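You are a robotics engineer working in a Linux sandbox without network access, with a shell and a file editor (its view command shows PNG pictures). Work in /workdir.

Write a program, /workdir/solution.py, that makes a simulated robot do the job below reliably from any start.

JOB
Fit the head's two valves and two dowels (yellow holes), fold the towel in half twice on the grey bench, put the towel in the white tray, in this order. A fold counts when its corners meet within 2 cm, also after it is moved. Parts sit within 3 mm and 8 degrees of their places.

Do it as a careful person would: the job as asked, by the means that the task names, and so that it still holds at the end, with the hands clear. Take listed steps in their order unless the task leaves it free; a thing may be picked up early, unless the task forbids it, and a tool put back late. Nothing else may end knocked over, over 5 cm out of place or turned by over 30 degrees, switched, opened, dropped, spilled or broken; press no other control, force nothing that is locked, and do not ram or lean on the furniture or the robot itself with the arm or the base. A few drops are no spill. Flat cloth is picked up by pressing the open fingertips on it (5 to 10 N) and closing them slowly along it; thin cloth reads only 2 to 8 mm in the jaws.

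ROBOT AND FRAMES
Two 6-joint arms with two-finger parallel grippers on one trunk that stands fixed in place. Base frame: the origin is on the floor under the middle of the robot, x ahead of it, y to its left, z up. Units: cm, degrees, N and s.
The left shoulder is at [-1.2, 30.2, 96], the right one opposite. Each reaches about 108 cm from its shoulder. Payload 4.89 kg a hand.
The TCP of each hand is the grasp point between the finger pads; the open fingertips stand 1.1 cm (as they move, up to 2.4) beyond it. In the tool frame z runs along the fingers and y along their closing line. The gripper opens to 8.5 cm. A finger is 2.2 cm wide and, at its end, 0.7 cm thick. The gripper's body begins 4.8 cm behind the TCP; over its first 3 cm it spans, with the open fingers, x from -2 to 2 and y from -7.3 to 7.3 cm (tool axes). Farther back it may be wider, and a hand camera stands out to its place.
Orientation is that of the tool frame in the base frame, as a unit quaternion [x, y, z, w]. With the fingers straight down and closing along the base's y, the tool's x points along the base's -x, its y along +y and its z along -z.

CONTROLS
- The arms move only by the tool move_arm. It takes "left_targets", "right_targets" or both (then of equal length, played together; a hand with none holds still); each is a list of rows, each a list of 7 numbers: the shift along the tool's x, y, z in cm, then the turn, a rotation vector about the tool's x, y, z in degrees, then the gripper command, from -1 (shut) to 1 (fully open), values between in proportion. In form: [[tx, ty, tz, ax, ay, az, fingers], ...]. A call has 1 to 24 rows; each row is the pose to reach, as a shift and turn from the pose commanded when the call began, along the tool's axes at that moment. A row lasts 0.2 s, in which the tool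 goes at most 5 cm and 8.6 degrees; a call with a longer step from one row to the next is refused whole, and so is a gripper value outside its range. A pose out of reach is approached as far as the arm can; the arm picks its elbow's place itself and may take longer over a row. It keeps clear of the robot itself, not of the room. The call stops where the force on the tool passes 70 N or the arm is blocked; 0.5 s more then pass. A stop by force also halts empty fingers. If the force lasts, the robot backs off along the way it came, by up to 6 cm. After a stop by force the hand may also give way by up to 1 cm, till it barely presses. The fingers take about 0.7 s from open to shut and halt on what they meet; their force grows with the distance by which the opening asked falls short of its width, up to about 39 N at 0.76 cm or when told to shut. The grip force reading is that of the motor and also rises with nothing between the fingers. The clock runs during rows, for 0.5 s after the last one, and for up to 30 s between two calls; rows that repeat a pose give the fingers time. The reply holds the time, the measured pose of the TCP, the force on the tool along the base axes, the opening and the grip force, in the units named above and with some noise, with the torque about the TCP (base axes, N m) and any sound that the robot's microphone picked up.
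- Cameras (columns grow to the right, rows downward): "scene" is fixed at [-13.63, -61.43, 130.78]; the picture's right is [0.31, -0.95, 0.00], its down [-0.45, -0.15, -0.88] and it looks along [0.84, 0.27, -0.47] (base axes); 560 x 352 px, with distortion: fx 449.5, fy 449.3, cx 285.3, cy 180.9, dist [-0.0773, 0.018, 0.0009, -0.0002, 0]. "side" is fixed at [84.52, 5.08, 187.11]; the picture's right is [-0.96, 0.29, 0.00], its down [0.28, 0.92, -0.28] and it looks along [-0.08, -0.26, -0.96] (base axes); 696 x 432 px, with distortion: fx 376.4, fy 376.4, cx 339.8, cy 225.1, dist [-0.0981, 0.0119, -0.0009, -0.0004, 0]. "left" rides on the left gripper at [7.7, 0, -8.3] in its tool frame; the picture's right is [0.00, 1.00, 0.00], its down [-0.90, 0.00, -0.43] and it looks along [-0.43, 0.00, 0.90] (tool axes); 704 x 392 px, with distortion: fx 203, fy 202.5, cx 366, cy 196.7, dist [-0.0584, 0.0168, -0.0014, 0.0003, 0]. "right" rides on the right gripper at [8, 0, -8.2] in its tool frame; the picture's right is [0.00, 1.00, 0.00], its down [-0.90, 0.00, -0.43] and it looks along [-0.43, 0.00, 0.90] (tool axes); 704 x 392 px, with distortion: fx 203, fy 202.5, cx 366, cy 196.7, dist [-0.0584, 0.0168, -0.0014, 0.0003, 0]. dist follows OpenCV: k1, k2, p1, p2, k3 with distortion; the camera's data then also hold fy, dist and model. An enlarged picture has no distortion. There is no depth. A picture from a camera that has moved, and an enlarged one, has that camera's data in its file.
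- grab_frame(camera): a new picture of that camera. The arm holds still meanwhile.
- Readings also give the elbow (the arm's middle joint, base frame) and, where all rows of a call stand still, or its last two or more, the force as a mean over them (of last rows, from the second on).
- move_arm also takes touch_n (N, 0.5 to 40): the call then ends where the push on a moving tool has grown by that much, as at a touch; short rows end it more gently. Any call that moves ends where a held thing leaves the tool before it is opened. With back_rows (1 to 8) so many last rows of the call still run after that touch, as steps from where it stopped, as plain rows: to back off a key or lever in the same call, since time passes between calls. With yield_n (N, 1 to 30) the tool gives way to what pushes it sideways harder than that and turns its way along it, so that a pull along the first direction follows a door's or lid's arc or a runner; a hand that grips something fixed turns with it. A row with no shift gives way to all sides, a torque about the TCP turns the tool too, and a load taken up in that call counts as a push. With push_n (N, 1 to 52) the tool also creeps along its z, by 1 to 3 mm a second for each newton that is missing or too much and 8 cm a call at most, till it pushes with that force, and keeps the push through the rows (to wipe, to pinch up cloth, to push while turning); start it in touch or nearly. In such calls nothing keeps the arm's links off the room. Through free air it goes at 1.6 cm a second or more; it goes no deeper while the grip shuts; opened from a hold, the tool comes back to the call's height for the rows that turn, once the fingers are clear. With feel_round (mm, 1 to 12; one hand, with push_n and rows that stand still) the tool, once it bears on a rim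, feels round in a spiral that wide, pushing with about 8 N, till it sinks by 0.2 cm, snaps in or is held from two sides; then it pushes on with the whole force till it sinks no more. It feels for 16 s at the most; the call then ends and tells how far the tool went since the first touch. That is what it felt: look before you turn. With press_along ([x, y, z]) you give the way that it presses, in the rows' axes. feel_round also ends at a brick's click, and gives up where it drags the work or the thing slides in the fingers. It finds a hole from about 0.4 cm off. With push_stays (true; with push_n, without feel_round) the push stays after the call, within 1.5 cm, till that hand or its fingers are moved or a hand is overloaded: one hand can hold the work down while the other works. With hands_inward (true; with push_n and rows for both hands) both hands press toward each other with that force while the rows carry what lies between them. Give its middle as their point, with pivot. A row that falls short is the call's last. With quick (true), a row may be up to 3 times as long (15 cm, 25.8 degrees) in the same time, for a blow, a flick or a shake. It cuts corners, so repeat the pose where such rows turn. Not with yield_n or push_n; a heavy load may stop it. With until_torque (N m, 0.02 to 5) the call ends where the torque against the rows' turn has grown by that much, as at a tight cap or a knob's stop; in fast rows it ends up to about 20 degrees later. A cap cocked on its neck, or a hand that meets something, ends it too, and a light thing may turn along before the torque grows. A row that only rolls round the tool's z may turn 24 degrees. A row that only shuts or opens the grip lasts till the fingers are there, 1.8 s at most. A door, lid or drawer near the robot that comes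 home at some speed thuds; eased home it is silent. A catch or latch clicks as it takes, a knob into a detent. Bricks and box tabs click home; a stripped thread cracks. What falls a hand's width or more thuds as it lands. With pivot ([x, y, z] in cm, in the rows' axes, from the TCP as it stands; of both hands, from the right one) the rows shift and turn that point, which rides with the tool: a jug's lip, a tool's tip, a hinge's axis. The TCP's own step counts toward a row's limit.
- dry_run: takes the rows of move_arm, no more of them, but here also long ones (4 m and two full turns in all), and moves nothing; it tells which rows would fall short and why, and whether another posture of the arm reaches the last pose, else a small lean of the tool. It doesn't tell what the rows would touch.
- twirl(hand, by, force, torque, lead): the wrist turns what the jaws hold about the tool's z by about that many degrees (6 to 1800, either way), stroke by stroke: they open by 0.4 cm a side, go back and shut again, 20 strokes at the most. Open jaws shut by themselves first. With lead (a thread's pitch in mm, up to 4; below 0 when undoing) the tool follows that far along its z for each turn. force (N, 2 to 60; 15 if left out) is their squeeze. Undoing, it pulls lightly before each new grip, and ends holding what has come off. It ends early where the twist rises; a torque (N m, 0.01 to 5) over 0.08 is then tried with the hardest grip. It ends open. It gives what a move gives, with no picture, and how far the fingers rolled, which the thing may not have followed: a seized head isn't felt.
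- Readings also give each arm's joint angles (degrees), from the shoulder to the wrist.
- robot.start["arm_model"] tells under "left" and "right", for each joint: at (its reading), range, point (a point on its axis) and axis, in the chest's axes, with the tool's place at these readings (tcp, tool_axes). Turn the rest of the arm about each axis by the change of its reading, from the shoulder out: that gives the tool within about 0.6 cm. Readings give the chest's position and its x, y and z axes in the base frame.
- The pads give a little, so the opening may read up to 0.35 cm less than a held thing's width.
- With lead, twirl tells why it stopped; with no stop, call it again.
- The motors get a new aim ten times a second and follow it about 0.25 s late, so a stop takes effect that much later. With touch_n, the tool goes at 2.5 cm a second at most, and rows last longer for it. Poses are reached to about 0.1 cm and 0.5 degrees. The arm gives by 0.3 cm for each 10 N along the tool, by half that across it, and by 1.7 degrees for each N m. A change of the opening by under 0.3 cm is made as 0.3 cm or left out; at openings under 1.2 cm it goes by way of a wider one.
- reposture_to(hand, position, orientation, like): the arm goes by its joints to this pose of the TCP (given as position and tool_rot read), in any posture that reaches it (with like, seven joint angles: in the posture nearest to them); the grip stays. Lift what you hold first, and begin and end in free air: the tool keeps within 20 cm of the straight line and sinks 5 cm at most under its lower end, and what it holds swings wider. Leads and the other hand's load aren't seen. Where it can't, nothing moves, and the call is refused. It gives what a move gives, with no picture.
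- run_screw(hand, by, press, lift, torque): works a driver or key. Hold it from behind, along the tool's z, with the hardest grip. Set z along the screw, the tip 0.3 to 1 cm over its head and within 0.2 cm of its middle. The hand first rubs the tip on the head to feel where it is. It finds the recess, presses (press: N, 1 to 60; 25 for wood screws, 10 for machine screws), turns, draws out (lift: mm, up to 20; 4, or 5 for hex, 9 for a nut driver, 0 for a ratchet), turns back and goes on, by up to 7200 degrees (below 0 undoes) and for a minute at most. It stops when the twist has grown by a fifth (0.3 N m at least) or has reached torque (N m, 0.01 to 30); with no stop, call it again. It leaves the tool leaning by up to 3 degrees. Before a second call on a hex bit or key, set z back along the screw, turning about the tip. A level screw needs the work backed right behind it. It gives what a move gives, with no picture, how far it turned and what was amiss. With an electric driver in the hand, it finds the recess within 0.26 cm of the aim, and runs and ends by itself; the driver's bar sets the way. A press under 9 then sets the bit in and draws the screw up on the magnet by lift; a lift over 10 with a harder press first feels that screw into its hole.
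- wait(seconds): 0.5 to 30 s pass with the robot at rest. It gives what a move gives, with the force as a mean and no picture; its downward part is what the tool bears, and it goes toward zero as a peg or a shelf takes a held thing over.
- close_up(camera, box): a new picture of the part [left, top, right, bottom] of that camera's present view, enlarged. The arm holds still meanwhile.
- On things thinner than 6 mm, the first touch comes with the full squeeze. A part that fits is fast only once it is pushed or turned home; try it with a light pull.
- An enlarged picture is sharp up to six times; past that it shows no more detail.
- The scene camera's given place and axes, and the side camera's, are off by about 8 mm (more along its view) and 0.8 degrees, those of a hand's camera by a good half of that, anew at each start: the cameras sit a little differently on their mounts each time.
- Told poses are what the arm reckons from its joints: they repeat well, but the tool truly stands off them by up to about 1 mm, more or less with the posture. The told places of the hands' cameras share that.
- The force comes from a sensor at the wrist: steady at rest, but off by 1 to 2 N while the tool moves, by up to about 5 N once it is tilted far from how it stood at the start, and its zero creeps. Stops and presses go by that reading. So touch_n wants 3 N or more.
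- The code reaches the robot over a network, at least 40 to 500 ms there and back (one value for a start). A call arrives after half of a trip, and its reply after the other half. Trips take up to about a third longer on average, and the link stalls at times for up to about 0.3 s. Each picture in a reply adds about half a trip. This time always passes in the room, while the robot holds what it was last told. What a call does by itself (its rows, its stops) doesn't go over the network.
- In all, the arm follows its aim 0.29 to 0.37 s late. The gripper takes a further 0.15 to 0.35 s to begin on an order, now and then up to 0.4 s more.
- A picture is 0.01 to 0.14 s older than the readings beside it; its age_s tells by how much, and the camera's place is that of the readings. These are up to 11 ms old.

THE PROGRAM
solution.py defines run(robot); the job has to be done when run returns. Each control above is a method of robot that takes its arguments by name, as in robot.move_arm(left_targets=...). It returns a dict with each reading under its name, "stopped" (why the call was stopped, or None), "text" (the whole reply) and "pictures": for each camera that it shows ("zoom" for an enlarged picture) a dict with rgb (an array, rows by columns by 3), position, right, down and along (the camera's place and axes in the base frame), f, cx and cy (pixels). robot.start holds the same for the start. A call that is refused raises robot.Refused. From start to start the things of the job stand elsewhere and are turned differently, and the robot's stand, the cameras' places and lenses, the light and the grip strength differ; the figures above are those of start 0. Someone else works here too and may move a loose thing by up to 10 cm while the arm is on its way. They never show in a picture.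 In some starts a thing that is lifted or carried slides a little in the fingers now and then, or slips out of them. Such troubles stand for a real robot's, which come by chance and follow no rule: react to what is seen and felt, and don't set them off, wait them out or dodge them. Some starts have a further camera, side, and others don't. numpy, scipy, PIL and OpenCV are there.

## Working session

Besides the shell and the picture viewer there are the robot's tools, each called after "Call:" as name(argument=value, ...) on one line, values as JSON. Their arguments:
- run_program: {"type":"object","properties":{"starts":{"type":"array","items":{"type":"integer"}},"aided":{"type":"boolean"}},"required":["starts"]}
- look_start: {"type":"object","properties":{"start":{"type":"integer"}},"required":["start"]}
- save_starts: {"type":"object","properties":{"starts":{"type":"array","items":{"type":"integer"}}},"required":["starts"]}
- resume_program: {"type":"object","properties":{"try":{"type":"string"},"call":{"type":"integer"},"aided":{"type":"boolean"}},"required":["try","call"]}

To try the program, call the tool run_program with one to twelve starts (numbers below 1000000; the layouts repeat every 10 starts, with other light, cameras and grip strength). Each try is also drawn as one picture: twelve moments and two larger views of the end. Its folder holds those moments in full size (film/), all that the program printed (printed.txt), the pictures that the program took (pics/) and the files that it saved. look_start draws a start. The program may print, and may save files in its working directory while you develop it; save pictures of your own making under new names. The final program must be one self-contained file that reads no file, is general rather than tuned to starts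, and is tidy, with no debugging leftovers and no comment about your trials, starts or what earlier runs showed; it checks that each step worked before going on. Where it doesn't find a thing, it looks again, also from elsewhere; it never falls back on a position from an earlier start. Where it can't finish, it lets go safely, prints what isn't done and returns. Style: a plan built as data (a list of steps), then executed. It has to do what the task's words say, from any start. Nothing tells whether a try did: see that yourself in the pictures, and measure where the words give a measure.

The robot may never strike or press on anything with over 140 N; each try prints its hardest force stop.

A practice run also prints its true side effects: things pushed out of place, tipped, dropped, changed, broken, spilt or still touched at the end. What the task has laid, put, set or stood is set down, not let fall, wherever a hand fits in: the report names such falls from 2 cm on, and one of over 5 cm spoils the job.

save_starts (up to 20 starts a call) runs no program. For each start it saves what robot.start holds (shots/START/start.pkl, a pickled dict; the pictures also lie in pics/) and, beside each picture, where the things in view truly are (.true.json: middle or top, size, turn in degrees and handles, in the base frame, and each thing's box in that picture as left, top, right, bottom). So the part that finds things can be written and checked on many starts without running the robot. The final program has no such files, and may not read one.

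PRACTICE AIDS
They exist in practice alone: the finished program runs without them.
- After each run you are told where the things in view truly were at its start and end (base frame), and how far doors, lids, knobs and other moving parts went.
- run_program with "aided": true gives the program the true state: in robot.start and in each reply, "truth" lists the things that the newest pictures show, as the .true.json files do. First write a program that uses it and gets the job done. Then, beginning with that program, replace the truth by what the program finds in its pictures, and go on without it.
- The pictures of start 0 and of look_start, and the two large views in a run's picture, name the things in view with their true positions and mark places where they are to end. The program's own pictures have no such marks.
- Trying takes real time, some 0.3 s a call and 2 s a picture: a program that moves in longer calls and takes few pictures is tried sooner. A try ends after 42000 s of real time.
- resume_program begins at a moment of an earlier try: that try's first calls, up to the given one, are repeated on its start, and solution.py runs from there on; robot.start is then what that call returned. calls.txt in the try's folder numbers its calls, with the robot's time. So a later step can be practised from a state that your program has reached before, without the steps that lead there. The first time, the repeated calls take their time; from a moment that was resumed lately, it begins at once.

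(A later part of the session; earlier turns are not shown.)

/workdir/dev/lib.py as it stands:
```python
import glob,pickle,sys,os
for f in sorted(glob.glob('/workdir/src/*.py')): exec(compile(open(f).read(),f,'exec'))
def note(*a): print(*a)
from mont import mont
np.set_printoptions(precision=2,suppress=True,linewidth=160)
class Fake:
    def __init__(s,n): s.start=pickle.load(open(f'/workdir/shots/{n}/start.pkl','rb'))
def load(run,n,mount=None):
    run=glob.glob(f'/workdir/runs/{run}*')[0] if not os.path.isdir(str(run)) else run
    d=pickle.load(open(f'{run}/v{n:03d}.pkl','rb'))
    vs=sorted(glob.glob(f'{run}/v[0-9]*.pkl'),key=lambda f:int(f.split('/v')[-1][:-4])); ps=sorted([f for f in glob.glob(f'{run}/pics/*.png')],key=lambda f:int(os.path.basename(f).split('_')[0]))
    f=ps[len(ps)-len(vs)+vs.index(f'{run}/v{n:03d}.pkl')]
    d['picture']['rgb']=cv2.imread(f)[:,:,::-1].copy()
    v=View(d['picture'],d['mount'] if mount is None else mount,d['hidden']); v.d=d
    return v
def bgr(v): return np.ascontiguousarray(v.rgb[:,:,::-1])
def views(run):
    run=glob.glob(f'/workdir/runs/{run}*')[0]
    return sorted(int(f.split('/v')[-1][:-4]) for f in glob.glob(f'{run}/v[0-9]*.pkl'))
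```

```bash
cd /workdir && cat dev/e42.py dev/clean.py /tmp/t12.py; ls runs | tail -30; cat runs/100_start205/printed.txt
```

```text
# resume with free hands, finding everything anew: append FOLDS,FACING,TRIES
def run(robot):
    rig=setup(robot); rig.obstacles={}; scene=Scene(rig)
    rig.travel(LEFT,REST[LEFT]); scene.survey()
    rig.obstacles.pop('towel')
    scene.folds,scene.facing,scene.spreads=FOLDS,FACING,0
    look_at_towel(scene,find_heap(scene.views).middle)
    plan=few(PLAN[9:],*TRIES); first=0 if FOLDS is None else FOLDS+1
    def skip(k):
        act=plan[k].action; n=[0]
        def f(scene):
            n[0]+=1
            if n[0]>1: act(scene)
        return plan[k]._replace(action=f,tries=plan[k].tries+1)
    execute(scene,[skip(k) if k<first else plan[k] for k in range(len(plan))])
"""Views of a run of the hook-free program."""
import sys,json; sys.path.insert(0,'/workdir/dev')
from lib import *
import lib
class Run:
    def __init__(s,name):
        s.dir=glob.glob(f'/workdir/runs/{name}*')[0]; s.mount=np.zeros(6)
        s.files={int(os.path.basename(f).split('_')[0]):f for f in glob.glob(s.dir+'/pics/*.png')}; s.ns=sorted(s.files)
        s.time={int(l.split()[0]):float(l.split()[1]) for l in open(s.dir+'/calls.txt')}
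    def kind(s,n): return s.files[n].split('_')[-1][:-4]
    def meta(s,n): return json.load(open(s.files[n][:-3]+'json'))
    def view(s,n,opening=0.0):
        p=s.meta(n); p['rgb']=cv2.imread(s.files[n])[:,:,::-1].copy()
        C=np.array([p[k] for k in ('right','down','along')]).T; T=C@np.array([[0,1,0],[-0.9022,0,-0.4314],[-0.4314,0,0.9022]])
        tip=np.array(p['position'])-T@[8,0,-8.2-TIP]
        return View(p,s.mount,[tip+q@T.T for q in finger_outlines(opening)])
    def calibrate(s,ns):
        vs=[s.view(n) for n in ns]; holes=np.array([c for c,_ in next(filter(None,(ring_pair(yellow_rings(v),1.0) for v in vs)))])
        s.holes,s.mount=fit_rings(vs,holes)
    def triples(s,after=250):
        Z=[n for n in s.ns if s.kind(n)=='zoom' and s.time.get(n,0)>after and 250<s.meta(n)['f']<480 and blueness(s.view(n)).clip(0).mean()>0.02]
        out=[]; k=0
        while k+2<len(Z):
            g=[Z[k]]
            while k+len(g)<len(Z) and Z[k+len(g)]-g[-1]<=4: g.append(Z[k+len(g)])
            out.append(g); k+=len(g)
        return out
import sys; sys.path.insert(0,'/workdir/dev')
from clean import *
r=Run('100_start205')
try: r.calibrate([5,8,10,12,15,17])
except Setback as e: print(e)
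r.calibrate([23,25,27,30,33,35])
ims=[];lab=[]
lib.note=lambda *a:None
for g in [g for g in r.triples() if len(g)==3][1:13]:
    o=Outline([r.view(n) for n in g]); cs=[c for c in o.corners() if c.tip[0]<75]
    print(g[0],round(o.openness,2),[(c.tip[:2].round(1).tolist(),round(c.inward),round(c.askew),float(c.reach)) for c in cs], len(cs)==2 and round(length(cs[0].tip-cs[1].tip),2))
    ims.append(np.ascontiguousarray(Chart((52,-30),(100,18),6).draw(r.view(g[1]),bgr(r.view(g[1])),CLOTH))); lab.append(str(g[0]))
mont(ims,'/tmp/m.png',4,1.0,lab)
091_start84
091_start85
091_start86
091_start87
091_start88
091_start89
091_start90
091_start91
091_start92
091_start93
092_start91
093_start93
094_start87
095_start86
096_start87
097_start87
098_start87
099_start87
100_start200
100_start201
100_start202
100_start203
100_start204
100_start205
100_start206
100_start207
100_start208
100_start209
100_start210
100_start211
set the first valve into its guide: the views of the yellow holes disagree
spread the towel: the towel's near edge does not lie flat
spread the towel: the towel's near edge does not lie flat
spread the towel: the towel's near edge does not lie flat
spread the towel: the towel's near edge does not lie flat
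spread the towel: the towel's near edge does not lie flat
spread the towel: the towel's near edge does not lie flat
spread the towel: the towel's near edge does not lie flat
spread the towel: the towel's near edge does not lie flat
spread the towel: the towel's near edge does not lie flat
spread the towel: the towel's near edge does not lie flat
spread the towel: the towel's near edge does not lie flat
fold the towel in half again: the towel's corners do not meet
fold the towel in half again: the towel has to be laid out anew
fold the towel in half: the towel has to be laid out anew
spread the towel: the towel does not lie open
spread the towel: the towel does not lie open
spread the towel: the towel does not lie open
spread the towel: the towel does not lie open
spread the towel: the towel lay too far back for the hands
spread the towel: the towel's near edge does not lie flat
spread the towel: the towel lay too far back for the hands
spread the towel: the towel's near edge does not lie flat
spread the towel: the towel's near edge does not lie flat
spread the towel: the towel's near edge does not lie flat
put the towel in the tray: the towel's corners do not meet
put the towel in the tray: the towel has to be laid out anew
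fold the towel in half again: the towel has to be laid out anew
fold the towel in half: the towel has to be laid out anew
spread the towel: the towel lay too far back for the hands
spread the towel: the towel does not lie open
spread the towel: the towel does not lie open
spread the towel: the towel lay too far back for the hands
spread the towel: the towel does not lie open
spread the towel: the towel does not lie open
spread the towel: the towel does not lie open
not done: spread the towel
not done: fold the towel in half
not done: fold the towel in half again
not done: put the towel in the tray
```

```bash
cd /workdir && python3 /tmp/t13.py $(for i in 200 201 202 203 204 205 206 207 208 209 210 211; do echo 100_start$i; done) 2>&1 | tail -70; python3 /tmp/t12.py
```

```text
100_start200 382 1    excess [-0.02 -0.22 -0.6   0.47] ragged -0.33 0.24 rumpled 0.0 ok
100_start201 475 1    excess [-0.55  0.42 -0.28  0.01] ragged -0.33 0.42 rumpled 0.0 ok
100_start201 510 2    excess [0.42 0.27 1.04 0.03] ragged -0.41 0.78 rumpled 0.0 REJECTED
100_start201 726 1    excess [-0.5  -0.19  0.14  0.07] ragged -0.25 0.40 rumpled 0.0 ok
100_start202 415 1    excess [-0.19 -0.07 -0.03  0.36] ragged -0.21 0.23 rumpled 0.0 ok
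100_start203 425 1    excess [ 0.07  0.08 -0.38  0.34] ragged -0.32 0.16 rumpled 0.0 ok
100_start204 475 1    excess [-0.19  0.06 -0.07  0.45] ragged -0.37 0.38 rumpled 0.0 ok
100_start204 510 2    excess [-0.18 -0.17  0.83  0.3 ] ragged -0.36 0.09 rumpled 0.0 REJECTED
100_start204 545 1    excess [-0.22 -8.7   4.5  -8.43] ragged -0.62 0.96 rumpled 4.8 REJECTED
100_start204 575 1    excess [-0.24 -8.79  4.14 -8.7 ] ragged -0.53 0.98 rumpled 3.2 REJECTED
100_start204 686 1    excess [-0.15 -0.42 -0.28  0.3 ] ragged -0.22 0.19 rumpled 0.0 ok
100_start204 720 2    excess [-0.24  0.18  0.87  0.22] ragged -0.51 0.30 rumpled 0.0 REJECTED
100_start204 908 1    excess [-0.44 -0.06 -0.27  0.32] ragged -0.23 0.23 rumpled 0.0 ok
100_start205 800 1    excess [-0.34  0.02 -0.42  0.48] ragged -0.21 0.30 rumpled 0.0 ok
100_start205 833 2    excess [-0.03 -0.17  0.72  0.28] ragged -0.31 0.19 rumpled 0.0 REJECTED
100_start205 865 2    excess [ 9.58 -6.57  8.57  2.46] ragged -1.46 0.62 rumpled 20.6 REJECTED
100_start205 1229 1    excess [-0.67 -0.18 -0.06  0.52] ragged -0.28 0.31 rumpled 0.0 ok
100_start205 1305 2 tray   excess [-0.57 -0.01  0.6   0.02] ragged -1.52 0.41 rumpled 0.0 REJECTED
100_start205 1341 2    excess [-1.37 -5.57 -4.04 -4.8 ] ragged -0.79 0.95 rumpled 12.8 REJECTED
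100_start206 687 1    excess [-0.21  0.14 -0.33  0.49] ragged -0.18 0.28 rumpled 0.0 ok
100_start207 743 1    excess [-0.3  -0.12 -0.4   0.52] ragged -0.20 0.19 rumpled 0.0 ok
100_start208 421 1    excess [-0.72 -0.07 -0.17  0.32] ragged -0.20 0.35 rumpled 0.0 ok
100_start209 389 1    excess [-0.4  -0.02 -0.27  0.41] ragged -0.21 0.19 rumpled 0.0 ok
100_start209 424 2    excess [-0.12 -0.16  0.27  0.36] ragged -0.30 0.17 rumpled 0.0 ok
100_start210 365 1    excess [-0.55  0.03 -0.29  0.17] ragged -0.26 0.17 rumpled 0.0 ok
100_start211 697 1    excess [-0.24  0.17 -0.21  0.37] ragged -0.26 0.19 rumpled 0.0 ok
calibrated None 12 [ 72.38 -51.74  76.98 -45.43   3.69  -4.22   4.64  -8.22 -11.01 -14.52] [ 8.47 63.3 ]
the views of the yellow holes disagree
calibrated None 12 [ 70.55 -51.32  77.97 -46.09   0.49   0.14  -0.58   0.28   0.33  -0.23] [0.11 0.35]
332 0.77 [([65.1, -23.4], 55, 3, 27.75), ([61.2, 1.4], -40, 7, 27.75)] 25.18
369 0.74 [([67.4, -24.2], 93, 6, 3.75), ([63.4, 4.0], -46, 2, 27.75)] 28.44
405 0.69 [([65.2, -19.7], 46, 3, 28.25), ([64.4, 5.2], -40, 6, 29.75)] 25.01
439 0.7 [([64.9, -22.1], 47, 4, 28.0), ([63.8, 2.7], -39, 2, 29.5)] 24.82
475 0.69 [([66.5, -21.8], 45, 5, 28.0), ([65.6, 2.9], -43, 3, 28.25)] 24.78
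511 0.72 [([63.1, -21.4], 47, 3, 28.0), ([63.0, 3.7], -44, 5, 28.5)] 25.05
545 0.72 [([64.3, -20.5], 43, 4, 29.0), ([64.9, 4.5], -43, 3, 28.75)] 24.97
615 0.66 [([66.4, -19.7], 51, 2, 27.5), ([64.1, 5.1], -36, 3, 29.0)] 24.93
651 0.7 [([66.4, -23.2], 45, 0, 3.0), ([65.0, 2.6], -33, 2, 30.25)] 25.91
688 0.68 [([66.2, -20.2], 47, 10, 28.25), ([64.2, 4.2], -38, 2, 29.25)] 24.53
726 0.85 [([64.7, -26.6], 57, 0, 2.5), ([63.6, 3.0], -40, 8, 34.75)] 29.58
759 0.79 [([66.0, -25.4], 49, 6, 31.75), ([64.0, 3.5], -39, 1, 33.5)] 28.97
```

View /tmp/m.png

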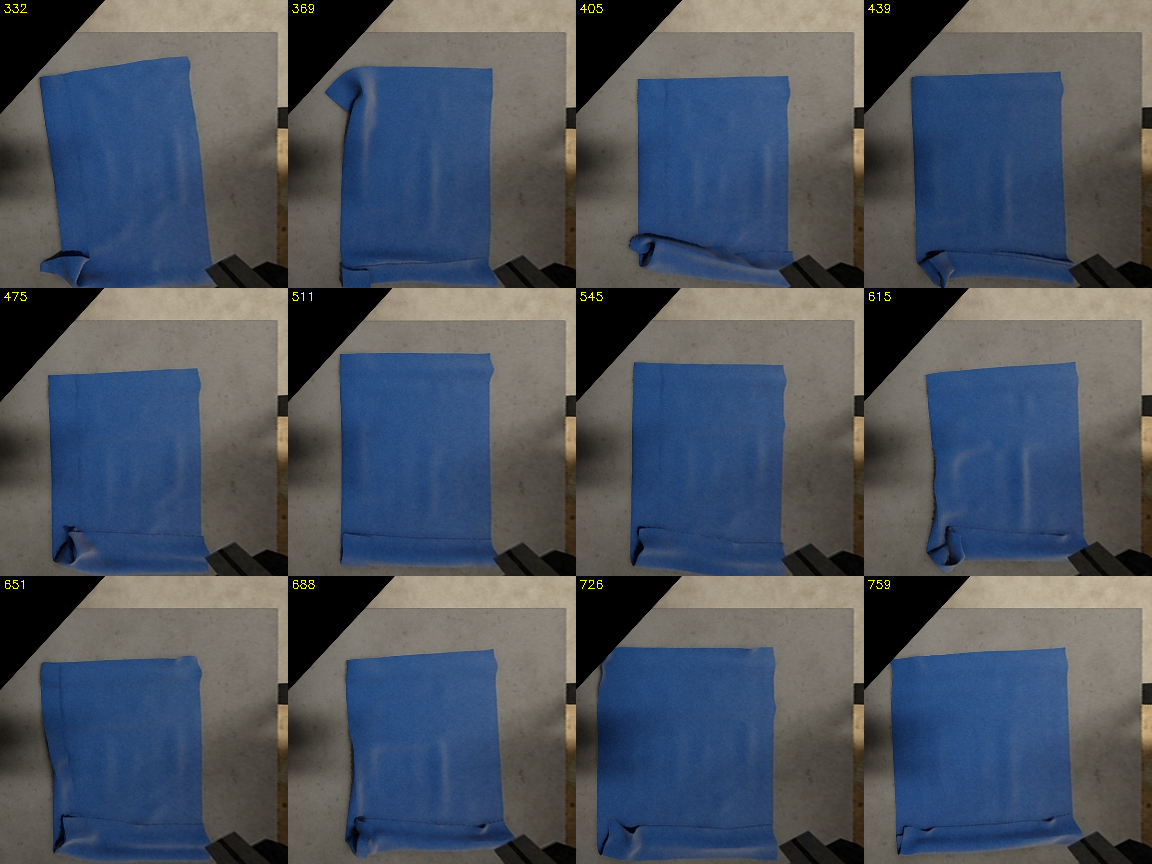

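```bash
cd /workdir && cp -r src dev/src_ctx12 && for i in $(seq 200 211); do echo -n "$i:$(grep -c '^spread' runs/100_start$i/printed.txt) "; done; echo; sed -n '403,411p;437,445p' runs/100_start205/calls.txt | cut -c1-110; cat dev/common.py; cat src/52_boxes.py | sed -n 1,80p; grep -n "class Box" -A32 src/10_geometry.py
```

```text
200:0 201:5 202:0 203:0 204:8 205:28 206:2 207:9 208:0 209:0 210:0 211:1 
403 780.9 s move_arm
404 788.6 s move_arm
405 792.6 s move_arm
406 796.1 s move_arm
407 797.4 s move_arm
408 798.8 s move_arm
409 800.1 s move_arm
410 801.4 s move_arm
411 802.7 s move_arm
437 859.5 s move_arm
438 861.6 s move_arm
439 869.3 s move_arm
440 873.3 s move_arm
441 876.8 s move_arm
442 878.1 s move_arm
443 879.6 s move_arm
444 880.9 s move_arm
445 882.2 s move_arm
def setup(robot):
    if 'arm_model' not in robot.start: robot.start['arm_model']=ARM_MODEL
    for h in (LEFT,RIGHT):
        if h not in robot.start['pictures']:
            robot.start['pictures'][h]=robot.grab_frame(camera=h)['pictures'][h]
    rig=Rig(robot); rig.truth=robot.start.get('truth')
    rig.obstacles=dict(bench=Box.spanning((57.4,-74.5,0),(109.6,16.8,73)),wall=Box.spanning((-50,-100,0),(130,-75,250)),back=Box.spanning((110,-100,0),(130,100,250)),shelf=Box.spanning((69.7,20,0),(115,120,200)))
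    if rig.truth:
        for t in tru(rig,'scraped cylinder head'): rig.obstacles['head']=Box(t['centre'],t['size'],t['yaw'])
    return rig
def towel(rig):
    t=tru(rig,'towel')[0]; P('towel',t['own_corners'],t['lies_open'],t['top_z']); return np.array(t['own_corners'])
def st(rig,h,tag=''):
    s=rig.state; P(tag,rig.ncall,s['time_s'],rig.pose(h),'F',s[h+'_contact_force'],'o',s[h+'_opening'],s[h+'_grasp_force'])

CAL={0: ([[64.062, -35.73, 83.03], [72.681, -38.622, 83.03]], [-0.143, 0.962, -0.144, -0.114, -0.356, -0.351]), 1: ([[74.197, -46.166, 83.03], [65.973, -42.316, 83.03]], [-0.022, 0.096, 0.791, -0.256, -0.267, -0.042]), 2: ([[70.937, -39.364, 83.03], [66.62, -47.353, 83.03]], [-0.303, 0.71, 0.055, -0.205, -0.049, -0.112]), 3: ([[68.963, -42.487, 83.03], [74.094, -34.994, 83.03]], [0.09, -0.14, 0.493, 0.308, -0.506, -0.135]), 4: ([[73.585, -36.205, 83.03], [65.752, -31.612, 83.03]], [0.16, 0.105, 0.301, 0.064, -0.177, 0.379]), 5: ([[70.53, -51.306, 83.03], [77.957, -46.083, 83.03]], [0.345, 0.2, -0.629, 0.633, 0.497, 0.209]), 6: ([[72.07, -47.807, 83.03], [68.8, -39.336, 83.03]], [0.378, 0.096, 0.672, -0.199, -0.027, 0.675]), 7: ([[74.956, -37.355, 83.03], [65.883, -37.639, 83.03]], [-0.321, -0.287, 0.39, 0.106, -0.907, -0.317]), 8: ([[66.763, -39.344, 83.03], [74.051, -44.759, 83.03]], [-0.245, 0.313, -0.518, -0.243, -0.011, -0.103]), 9: ([[73.898, -42.679, 83.03], [64.926, -44.059, 83.03]], [0.099, 0.178, -0.251, 0.074, -0.067, 0.145])}
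def resumed(robot,n=3):
    rig=setup(robot); rig.obstacles={}
    for h in (LEFT,RIGHT):
        if rig.opening(h)<1.5: rig.asked[h]=0.0
    scene=Scene(rig); rig.mounts[RIGHT]=np.array(CAL[n][1]); scene.note_head(Head(np.array(CAL[n][0])))
    return rig,scene
def tw(rig,tag=''):
    t=tru(rig,'towel')[0]; C=np.array(t['own_corners']); L('  TOWEL',tag,C,t['lies_open'],t['top_z']); return C
def peek(rig,tag,at,r=14,cams=('scene',)):
    for c in cams:
        if c in (LEFT,RIGHT): rig.look(c); continue
        if c not in PEEK: PEEK[c]=rig.look(c)
        p=PEEK[c].project(np.array(at,float)); k=r*PEEK[c].focal[0]/length(at-PEEK[c].place)
        rig.view(c,rig.call('close_up',camera=c,box=[max(0,int(v)) for v in (*(p-[k*1.4,k]),*(p+[k*1.4,k]))])['pictures']['zoom'])
    return tw(rig,tag)
PEEK={}
def HOOK(tag):
    rig=RIGS[-1]
    if tag in ('before','look','down'): rig.look(LEFT); rig.look(RIGHT); C=tw(rig,tag)
    else: rig.look('scene'); C=tw(rig,tag)
    return dict(zip((RIGHT,LEFT),sorted(C[np.argsort(C[:,2])[:2]],key=lambda c:c[1])))
def corners(rig,o):
    tw(rig); cs=o.corners(); note('corners',None,[(c.tip[:2].round(1).tolist(),round(c.inward),float(c.reach)) for c in cs]); return cs

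def trace(e):
    import traceback
    return '' if isinstance(e,Setback) else ''.join(traceback.format_tb(e.__traceback__)[-3:])
def tw(rig,tag=''):
    t=tru(rig,'towel')
    if not t: return
    t=t[0]; C=np.array(t['own_corners']); d=np.linalg.norm(C[:,None]-C,axis=2).max()
    L('  TOWEL',tag,C,t['lies_open'],t['top_z'],*(['SPREAD',d] if d<9 else [])); return C
def HOOK(tag):
    rig=RIGS[-1]
    if rig.truth: rig.look('scene'); tw(rig,tag)
def few(plan,*tries): return [s._replace(tries=t) for s,t in zip(plan,tries)]
TRAYS={0: (96.5, -58.4, -89.0), 1: (96.6, -51.7, -88.0), 2: (95.7, -53.8, -90.0), 3: (95.7, -53.8, -90.0), 4: (96.7, -55.9, -91.0), 5: (95.9, -47.5, -90.0), 6: (94.6, -52.8, -91.0), 7: (97.1, -55.2, -90.0), 8: (96.8, -51.6, -92.0), 9: (96.1, -48.6, -89.0)}
# ---------------------------------------------------------------- finding the block and the tray

BLOCK_SIZE, TRAY_SIZE = (14.0, 5.0, 3.6), (28.0, 21.5, 2.8)


def warmth(view):
    """How much redder than the picture's greys each pixel is: wood is warm, the towel is cold."""
    image = view.smooth(0.7) + 3
    ratio = np.log(image[..., 0] / image[..., 2])
    greys = ratio[(np.abs(ratio) < 0.3) & (image[..., 1] > 25)]
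    return ratio - np.float32(np.percentile(greys, 30) if len(greys) else 0)


def woodness(view):
    return np.clip((warmth(view) - 0.42) / 0.12, -1, 1) * view.open_part()


def blueness(view):
    return np.clip((-warmth(view) - 0.3) / 0.1, -1, 1) * view.open_part()


def whiteness(view):
    shade, free = np.log(view.smooth(0.7).min(axis=2) + 3), view.open_part()
    chart = Chart(BENCH_LOW, BENCH_HIGH, 1)
    on_bench = chart.draw(view, shade, BENCH)[chart.draw(view, free * (np.abs(warmth(view)) < 0.4), BENCH) > 0.99]
    if len(on_bench) < 50:
        return 0 * free
    return np.clip((shade - np.float32(np.percentile(on_bench, 45)) - 0.25) / 0.1, -1, 1) * free


def find_box(views, name, likeness, size):
    """The box of this size on the bench whose outline best encloses what looks like it."""
    marks = [likeness(view) for view in views]
    chart = Chart(BENCH_LOW - 3, BENCH_HIGH - [0, 10], 3)
    drawn = np.array([chart.draw(view, mark, BENCH + size[2]) for view, mark in zip(views, marks)])
    agreed = (drawn.sum(axis=0) > 0.3 * np.abs(drawn).sum(axis=0) + 0.1).astype(np.uint8)
    lines = outlines(cv2.morphologyEx(agreed, cv2.MORPH_OPEN, np.ones((7, 7), np.uint8)))
    if not lines or cv2.contourArea(lines[0]) < 0.3 * size[0] * size[1] * chart.scale ** 2:
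        raise Setback(f"the {name} is not to be seen")
    middle, _, yaw = cv2.minAreaRect(chart.place(lines[0]).astype(np.float32))
    sums = [np.cumsum(np.pad(mark, 1), axis=1) for mark in marks]

    def box(values):
        return Box((*values[:2], BENCH + size[2] / 2), size, values[2])

    def enclosed(values):
        total = 0.0
        for view, running in zip(views, sums):
            hull = cv2.convexHull(view.project(box(values).corners()).astype(np.float32))[:, 0] + [0.5, 1]
            line = np.vstack([np.linspace(a, b, 40) for a, b in zip(hull, np.roll(hull, -1, axis=0))])
            along = ndimage.map_coordinates(running, ((line[1:] + line[:-1]) / 2).T[::-1], order=1, mode="nearest")
            total += along @ np.diff(line[:, 1])
        return total

    fits = [climb(enclosed, (*middle, yaw + quarter), (0.6, 0.6, 3.0)) for quarter in (0, 90)]
    return box(max(fits, key=lambda fit: fit[1])[0])


def find_tray(views):
    tray = find_box(views, "tray", whiteness, TRAY_SIZE)
    for blur in (0.4, 0.15):
        tray, _ = Edges(views, tray.middle, blur, None).fit(
            lambda values: Tray((*values[:2], BENCH + TRAY_SIZE[2] / 2), TRAY_SIZE, values[2]),
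            (*tray.middle[:2], tray.yaw), (2 * blur, 2 * blur, 4 * blur))
    return tray


def find_heap(views):
    """A box round all that is blue."""
    chart = Chart(BENCH_LOW, BENCH_HIGH, 2)
    votes = sum(chart.draw(view, blueness(view), BENCH + 1) for view in views)
    lines = outlines(votes > 0.5)
    if not lines:
        raise Setback("the towel is not to be seen")
    middle, size, yaw = cv2.minAreaRect(chart.place(lines[0]).astype(np.float32))
    return Box((*middle, BENCH + 2.0), (*size, 4.0), yaw)
```

```bash
cd /workdir && cat src/56_scene.py; cat dev/lg.sh
```

```text
# ---------------------------------------------------------------- the scene

REST = {LEFT: make_pose((42, 20, 100)), RIGHT: make_pose((50, -50, 105))}
LOOKOUTS = np.array([(58, -52, 104, 15, 0, 0), (66, -64, 100, 0, -18, 90), (88, -64, 100, 12, -18, 90),
                     (88, -38, 104, 12, 0, 0), (74, -22, 106, 10, 5, 0), (74, -52, 104, 0, -10, 0)], float)
RING_VIEWS = ((28, (25, 0), 0, (0, -0.2)), (20, (25, 0), 0, (0.6, -0.3)), (20, (25, 0), 0, (-0.6, -0.3)),
              (20, (5, 15), 70, (0, -0.2)), (20, (5, -15), -70, (0, -0.2)), (19, (-8, 0), 0, (0, -0.45)))
PEGS = [(along, across, 3.8) for along in (-4.8, 4.8) for across in (-1.7, 1.7)]


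class Scene:
    """What has been seen of the things on the bench."""

    def __init__(self, rig):
        self.rig, self.head, self.views = rig, None, []
        self.pegs, self.loose, self.fitted, self.in_fingers = [], [], {}, None
        self.misses, self.doubted, self.block_slid = 0, [], False
        self.towel, self.folds, self.facing, self.spreads = None, None, 180, 0
        rig.obstacles.update(ROOM)

    def held(self):
        """The part in the right hand, where it is now."""
        return self.in_fingers and self.in_fingers[0].carried(self.in_fingers[1], self.rig.pose(RIGHT))

    def slant(self):
        """The angle between the held part and the fingers."""
        return angle_between(self.held().axis, self.rig.tool(RIGHT)[1][:, 2])

    def note_held(self, part):
        pose = self.rig.pose(RIGHT)
        self.in_fingers = part and (part, pose)
        spheres = part.spheres() if part else np.zeros((0, 4))
        self.rig.arms[RIGHT].load = np.c_[(spheres[:, :3] - pose[:3]) @ axes_of(pose), spheres[:, 3]]

    def overview(self, pose):
        self.rig.travel(RIGHT, pose, opening=0.0)
        lens = self.rig.lens(RIGHT, pose)
        box = [*(lens.centre - [1.0, 0.9] * lens.focal), *(lens.centre + [1.0, 0.22] * lens.focal)]
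        reply = self.rig.call("close_up", camera=RIGHT, box=[max(int(v), 0) for v in box])
        return self.rig.view(RIGHT, reply["pictures"]["zoom"])

    def note_head(self, head):
        self.head = head
        self.rig.obstacles.update(head.boxes())
        for bore, kind in self.fitted.items():
            self.rig.obstacles[bore] = Spheres(self.seated(kind, bore).spheres())

    def seated(self, kind, bore):
        return Part(kind, self.head.mouth(bore) + (kind.length - kind.sunk) * UP, -UP)

    def calibrate(self):
        """Finds the head, and from several views of its rings how the right camera sits on its hand."""
        rig = self.rig
        pair = next(filter(None, (ring_pair(yellow_rings(self.overview(pose)), 1.0) for pose in LOOKOUTS)), None)
        if pair is None:
            raise Setback("the head's yellow holes are not to be seen")
        holes = np.array([centre for centre, _ in pair])
        middle, views = holes.mean(axis=0), []
        rig.obstacles["head"] = Box(middle - 5 * UP, (26, 26, 10))
        for distance, lean, yaw, off_axis in RING_VIEWS:
            pose = rig.facing(RIGHT, middle, distance, lean, yaw, off_axis)
            if rig.clearance(RIGHT, pose, 0.0) > 1.0:
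                rig.travel(RIGHT, pose)
                views.append(rig.zoom(RIGHT, middle, 6.2))
        holes, rig.mounts[RIGHT] = fit_rings(views, holes)
        self.note_head(Head.seen_in([View(view.picture, rig.mounts[RIGHT]) for view in views], holes))

    def follow_head(self):
        """Checks that the head is where it was, and looks for it if it is not. Gives the view that shows it."""
        rig = self.rig
        view = rig.zoom(RIGHT, self.head.middle, 6.2)
        head = self.head.followed(view)
        for pose in [rig.facing(RIGHT, self.head.middle, 30, (0, 0), 0, (0, -0.4)), *LOOKOUTS]:
            if head:
                break
            pair = ring_pair(yellow_rings(self.overview(pose)), 0.5)
            if pair:
                holes = at_height([centre for centre, _ in pair], self.head.middle[2])
                view = rig.inspect(RIGHT, circle(holes.mean(axis=0), 5.0, 4), 24, -UP)
                head = Head.seen_in([view], holes).followed(view)
        if not head:
            raise Setback("the head is not to be seen")
        self.note_head(head)
        return view

    def look_round(self):
        """Looks over the bench from several sides."""
        if self.head is None:
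            self.calibrate()
        self.views = [self.overview(pose) for pose in LOOKOUTS]
        self.follow_head()
        return self.views

    def survey(self):
        """Notes what stands on the bench and is in the arms' way."""
        views = self.blotted(self.look_round(), "head", "pipe")
        block = find_box(views, "block", woodness, BLOCK_SIZE)
        self.rig.obstacles.update(block=block, tray=find_tray(views), towel=find_heap(views))
        edges = Edges(views, block.middle, 0.06)
        fits = [edges.fit_standing(Part(DOWEL, block.middle + block.axes @ peg, -UP), 0.15) for peg in PEGS]
        self.pegs = [part for part, _ in sorted(fits, key=lambda fit: -fit[1])]
        self.avoid([part for part, score in fits if score > 0.27 or length(part.top - self.pegs[0].top) < 5])

    def blotted(self, views, *names):
        """The right camera's views with these things blotted out."""
        hidden = [self.rig.obstacles[name].corners(0.1) for name in names]
        return [View(view.picture, self.rig.mounts[RIGHT], view.hidden + hidden) for view in views]

    def guesses(self, kinds):
        """Where the last survey shows parts of about these kinds: on the block's pegs, the bench or other things."""
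        if DOWEL in kinds:
            yield from self.pegs[:2]
        found = find_parts(self.blotted(self.views, "head", "pipe", "towel", "block", "tray"), kinds[-1], BENCH)
        note("guess", None, [(part.middle[:2], score) for part, score in found[:4]])
        self.avoid(self.loose + [part for part, score in found[:len(kinds)] if score > 0.25])
        yield from (part for part, score in found[:4] if score > 0.22)
        if DOWEL in kinds:
            yield from self.pegs[2:]
        for name, level in (("tray", BENCH + Tray.FLOOR), ("head", DECK), ("block", BENCH + BLOCK_SIZE[2])):
            for part, score in find_parts(self.views, kinds[-1], level, self.rig.obstacles[name])[:2]:
                if score > 0.3 and all(length((part.top - self.head.mouth(bore))[:2]) > 1.5 for bore in self.fitted):
                    yield part

    def doubted_last(self, guesses):
        """The guesses, with those put off at which the hand has already tried in vain."""
        put_off = []
        for guess in guesses:
            doubts = sum(length(guess.middle - place) < 1.5 for place in self.doubted)
            if doubts > 1:
                put_off.append(guess)
            else:
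                yield guess
        yield from put_off

    def avoid(self, parts):
        self.loose = parts
        self.rig.obstacles["loose"] = Spheres(np.vstack([np.zeros((1, 4)), *(part.spheres() for part in parts)]))


#!/bin/sh
# lg.sh RUN [pattern]
for d in /workdir/runs/$1*; do echo "== $(basename $d)"; grep -E "${2:-TOWEL|hem|pull|tips|SETBACK|corners|pinched|packet|tray \[|refound|no room|   \[}" $d/log.txt | tr -d "[]'" | sed 's/, /,/g' | cut -c1-${W:-170}; done
```

```bash
cd /workdir && awk '{print $4}' runs/100_start205/calls.txt | sort | uniq -c; tail -1 runs/100_start205/calls.txt; ls runs/100_start205/pics | grep png | awk -F_ '$1>395 && $1<450' | tr '\n' ' '; ls runs/100_start205/pics | grep png | sort -n | tail -1; cat runs/100_start205/pics/405_zoom.json; sed -n '325,375p' runs/100_start205/calls.txt | awk '{printf "%s:%s:%s ", $1,$2,substr($4,1,2)}'; grep -n "class Box" -A32 src/*.py | cut -d- -f3-
```

```text
    244 close_up
    140 grab_frame
   1053 move_arm
1437 3205.4 s move_arm
396_right.png 397_left.png 405_zoom.png 407_zoom.png 409_zoom.png 415_right.png 427_right.png 428_left.png 430_right.png 431_left.png 439_zoom.png 441_zoom.png 443_zoom.png 449_right.png 1509_zoom.png
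{"position": [85.81, -12.8, 116.58], "right": [-0.4957, -0.8685, -0.0024], "down": [-0.7846, 0.4466, 0.4303], "along": [-0.3726, 0.2151, -0.9027], "f": 324.0, "cx": 352.9, "cy": 277.8, "age_s": 0.02}325:593.8:cl 326:598.0:mo 327:598.0:cl 328:600.6:mo 329:600.6:cl 330:602.2:mo 331:606.7:mo 332:610.7:mo 333:613.2:mo 334:619.2:mo 335:619.2:gr 336:622.2:mo 337:624.3:mo 338:632.4:mo 339:636.3:mo 340:640.0:mo 341:641.3:mo 342:643.1:mo 343:644.4:mo 344:645.8:mo 345:647.0:mo 346:651.1:mo 347:654.6:mo 348:654.6:gr 349:654.7:gr 350:656.1:mo 351:656.1:gr 352:656.2:gr 353:660.7:mo 354:664.2:mo 355:665.7:mo 356:667.7:mo 357:671.8:mo 358:674.6:mo 359:674.6:cl 360:678.8:mo 361:678.8:cl 362:681.4:mo 363:681.4:cl 364:683.0:mo 365:686.5:mo 366:690.8:mo 367:693.3:mo 368:699.3:mo 369:699.3:gr 370:702.3:mo 371:704.4:mo 372:711.9:mo 373:715.8:mo 374:719.3:mo 375:720.6:mo src/20_arm.py:3:class Box:
    """An upright box that the arms keep clear of."""

    def __init__(self, middle, size, yaw=0.0):
        self.middle, self.half = np.asarray(middle, float), np.asarray(size, float) / 2
        self.yaw, self.axes = yaw, turn([0.0, 0.0, yaw])

    @classmethod
    def spanning(cls, low, high):
        return cls(np.add(low, high) / 2, np.subtract(high, low))

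    def corners(self, margin=0.0):
        return self.middle + (CUBE * (self.half + margin)) @ self.axes.T

    def edges(self, eye):
        """For each edge of the top, points on it and its direction."""
        corners = self.corners()[[1, 3, 7, 5]]
        return [(np.linspace(a, b, 22)[2:-2], unit(b - a)) for a, b in zip(corners, np.roll(corners, -1, axis=0))]

    def distance(self, points):
        beyond = np.abs((points - self.middle) @ self.axes) - self.half
        return np.linalg.norm(np.maximum(beyond, 0), axis=-1) + np.minimum(beyond.max(axis=-1), 0)


class Tray(Box):
    """A box that is open at the top."""

    WALL, FLOOR = 0.6, 0.4

    def distance(self, points):
        hollow = Box(self.middle + (50 + self.FLOOR) * UP, 2 * (self.half + [-self.WALL, -self.WALL, 50]), self.yaw)
        return np.maximum(super().distance(points), -hollow.distance(points))
```

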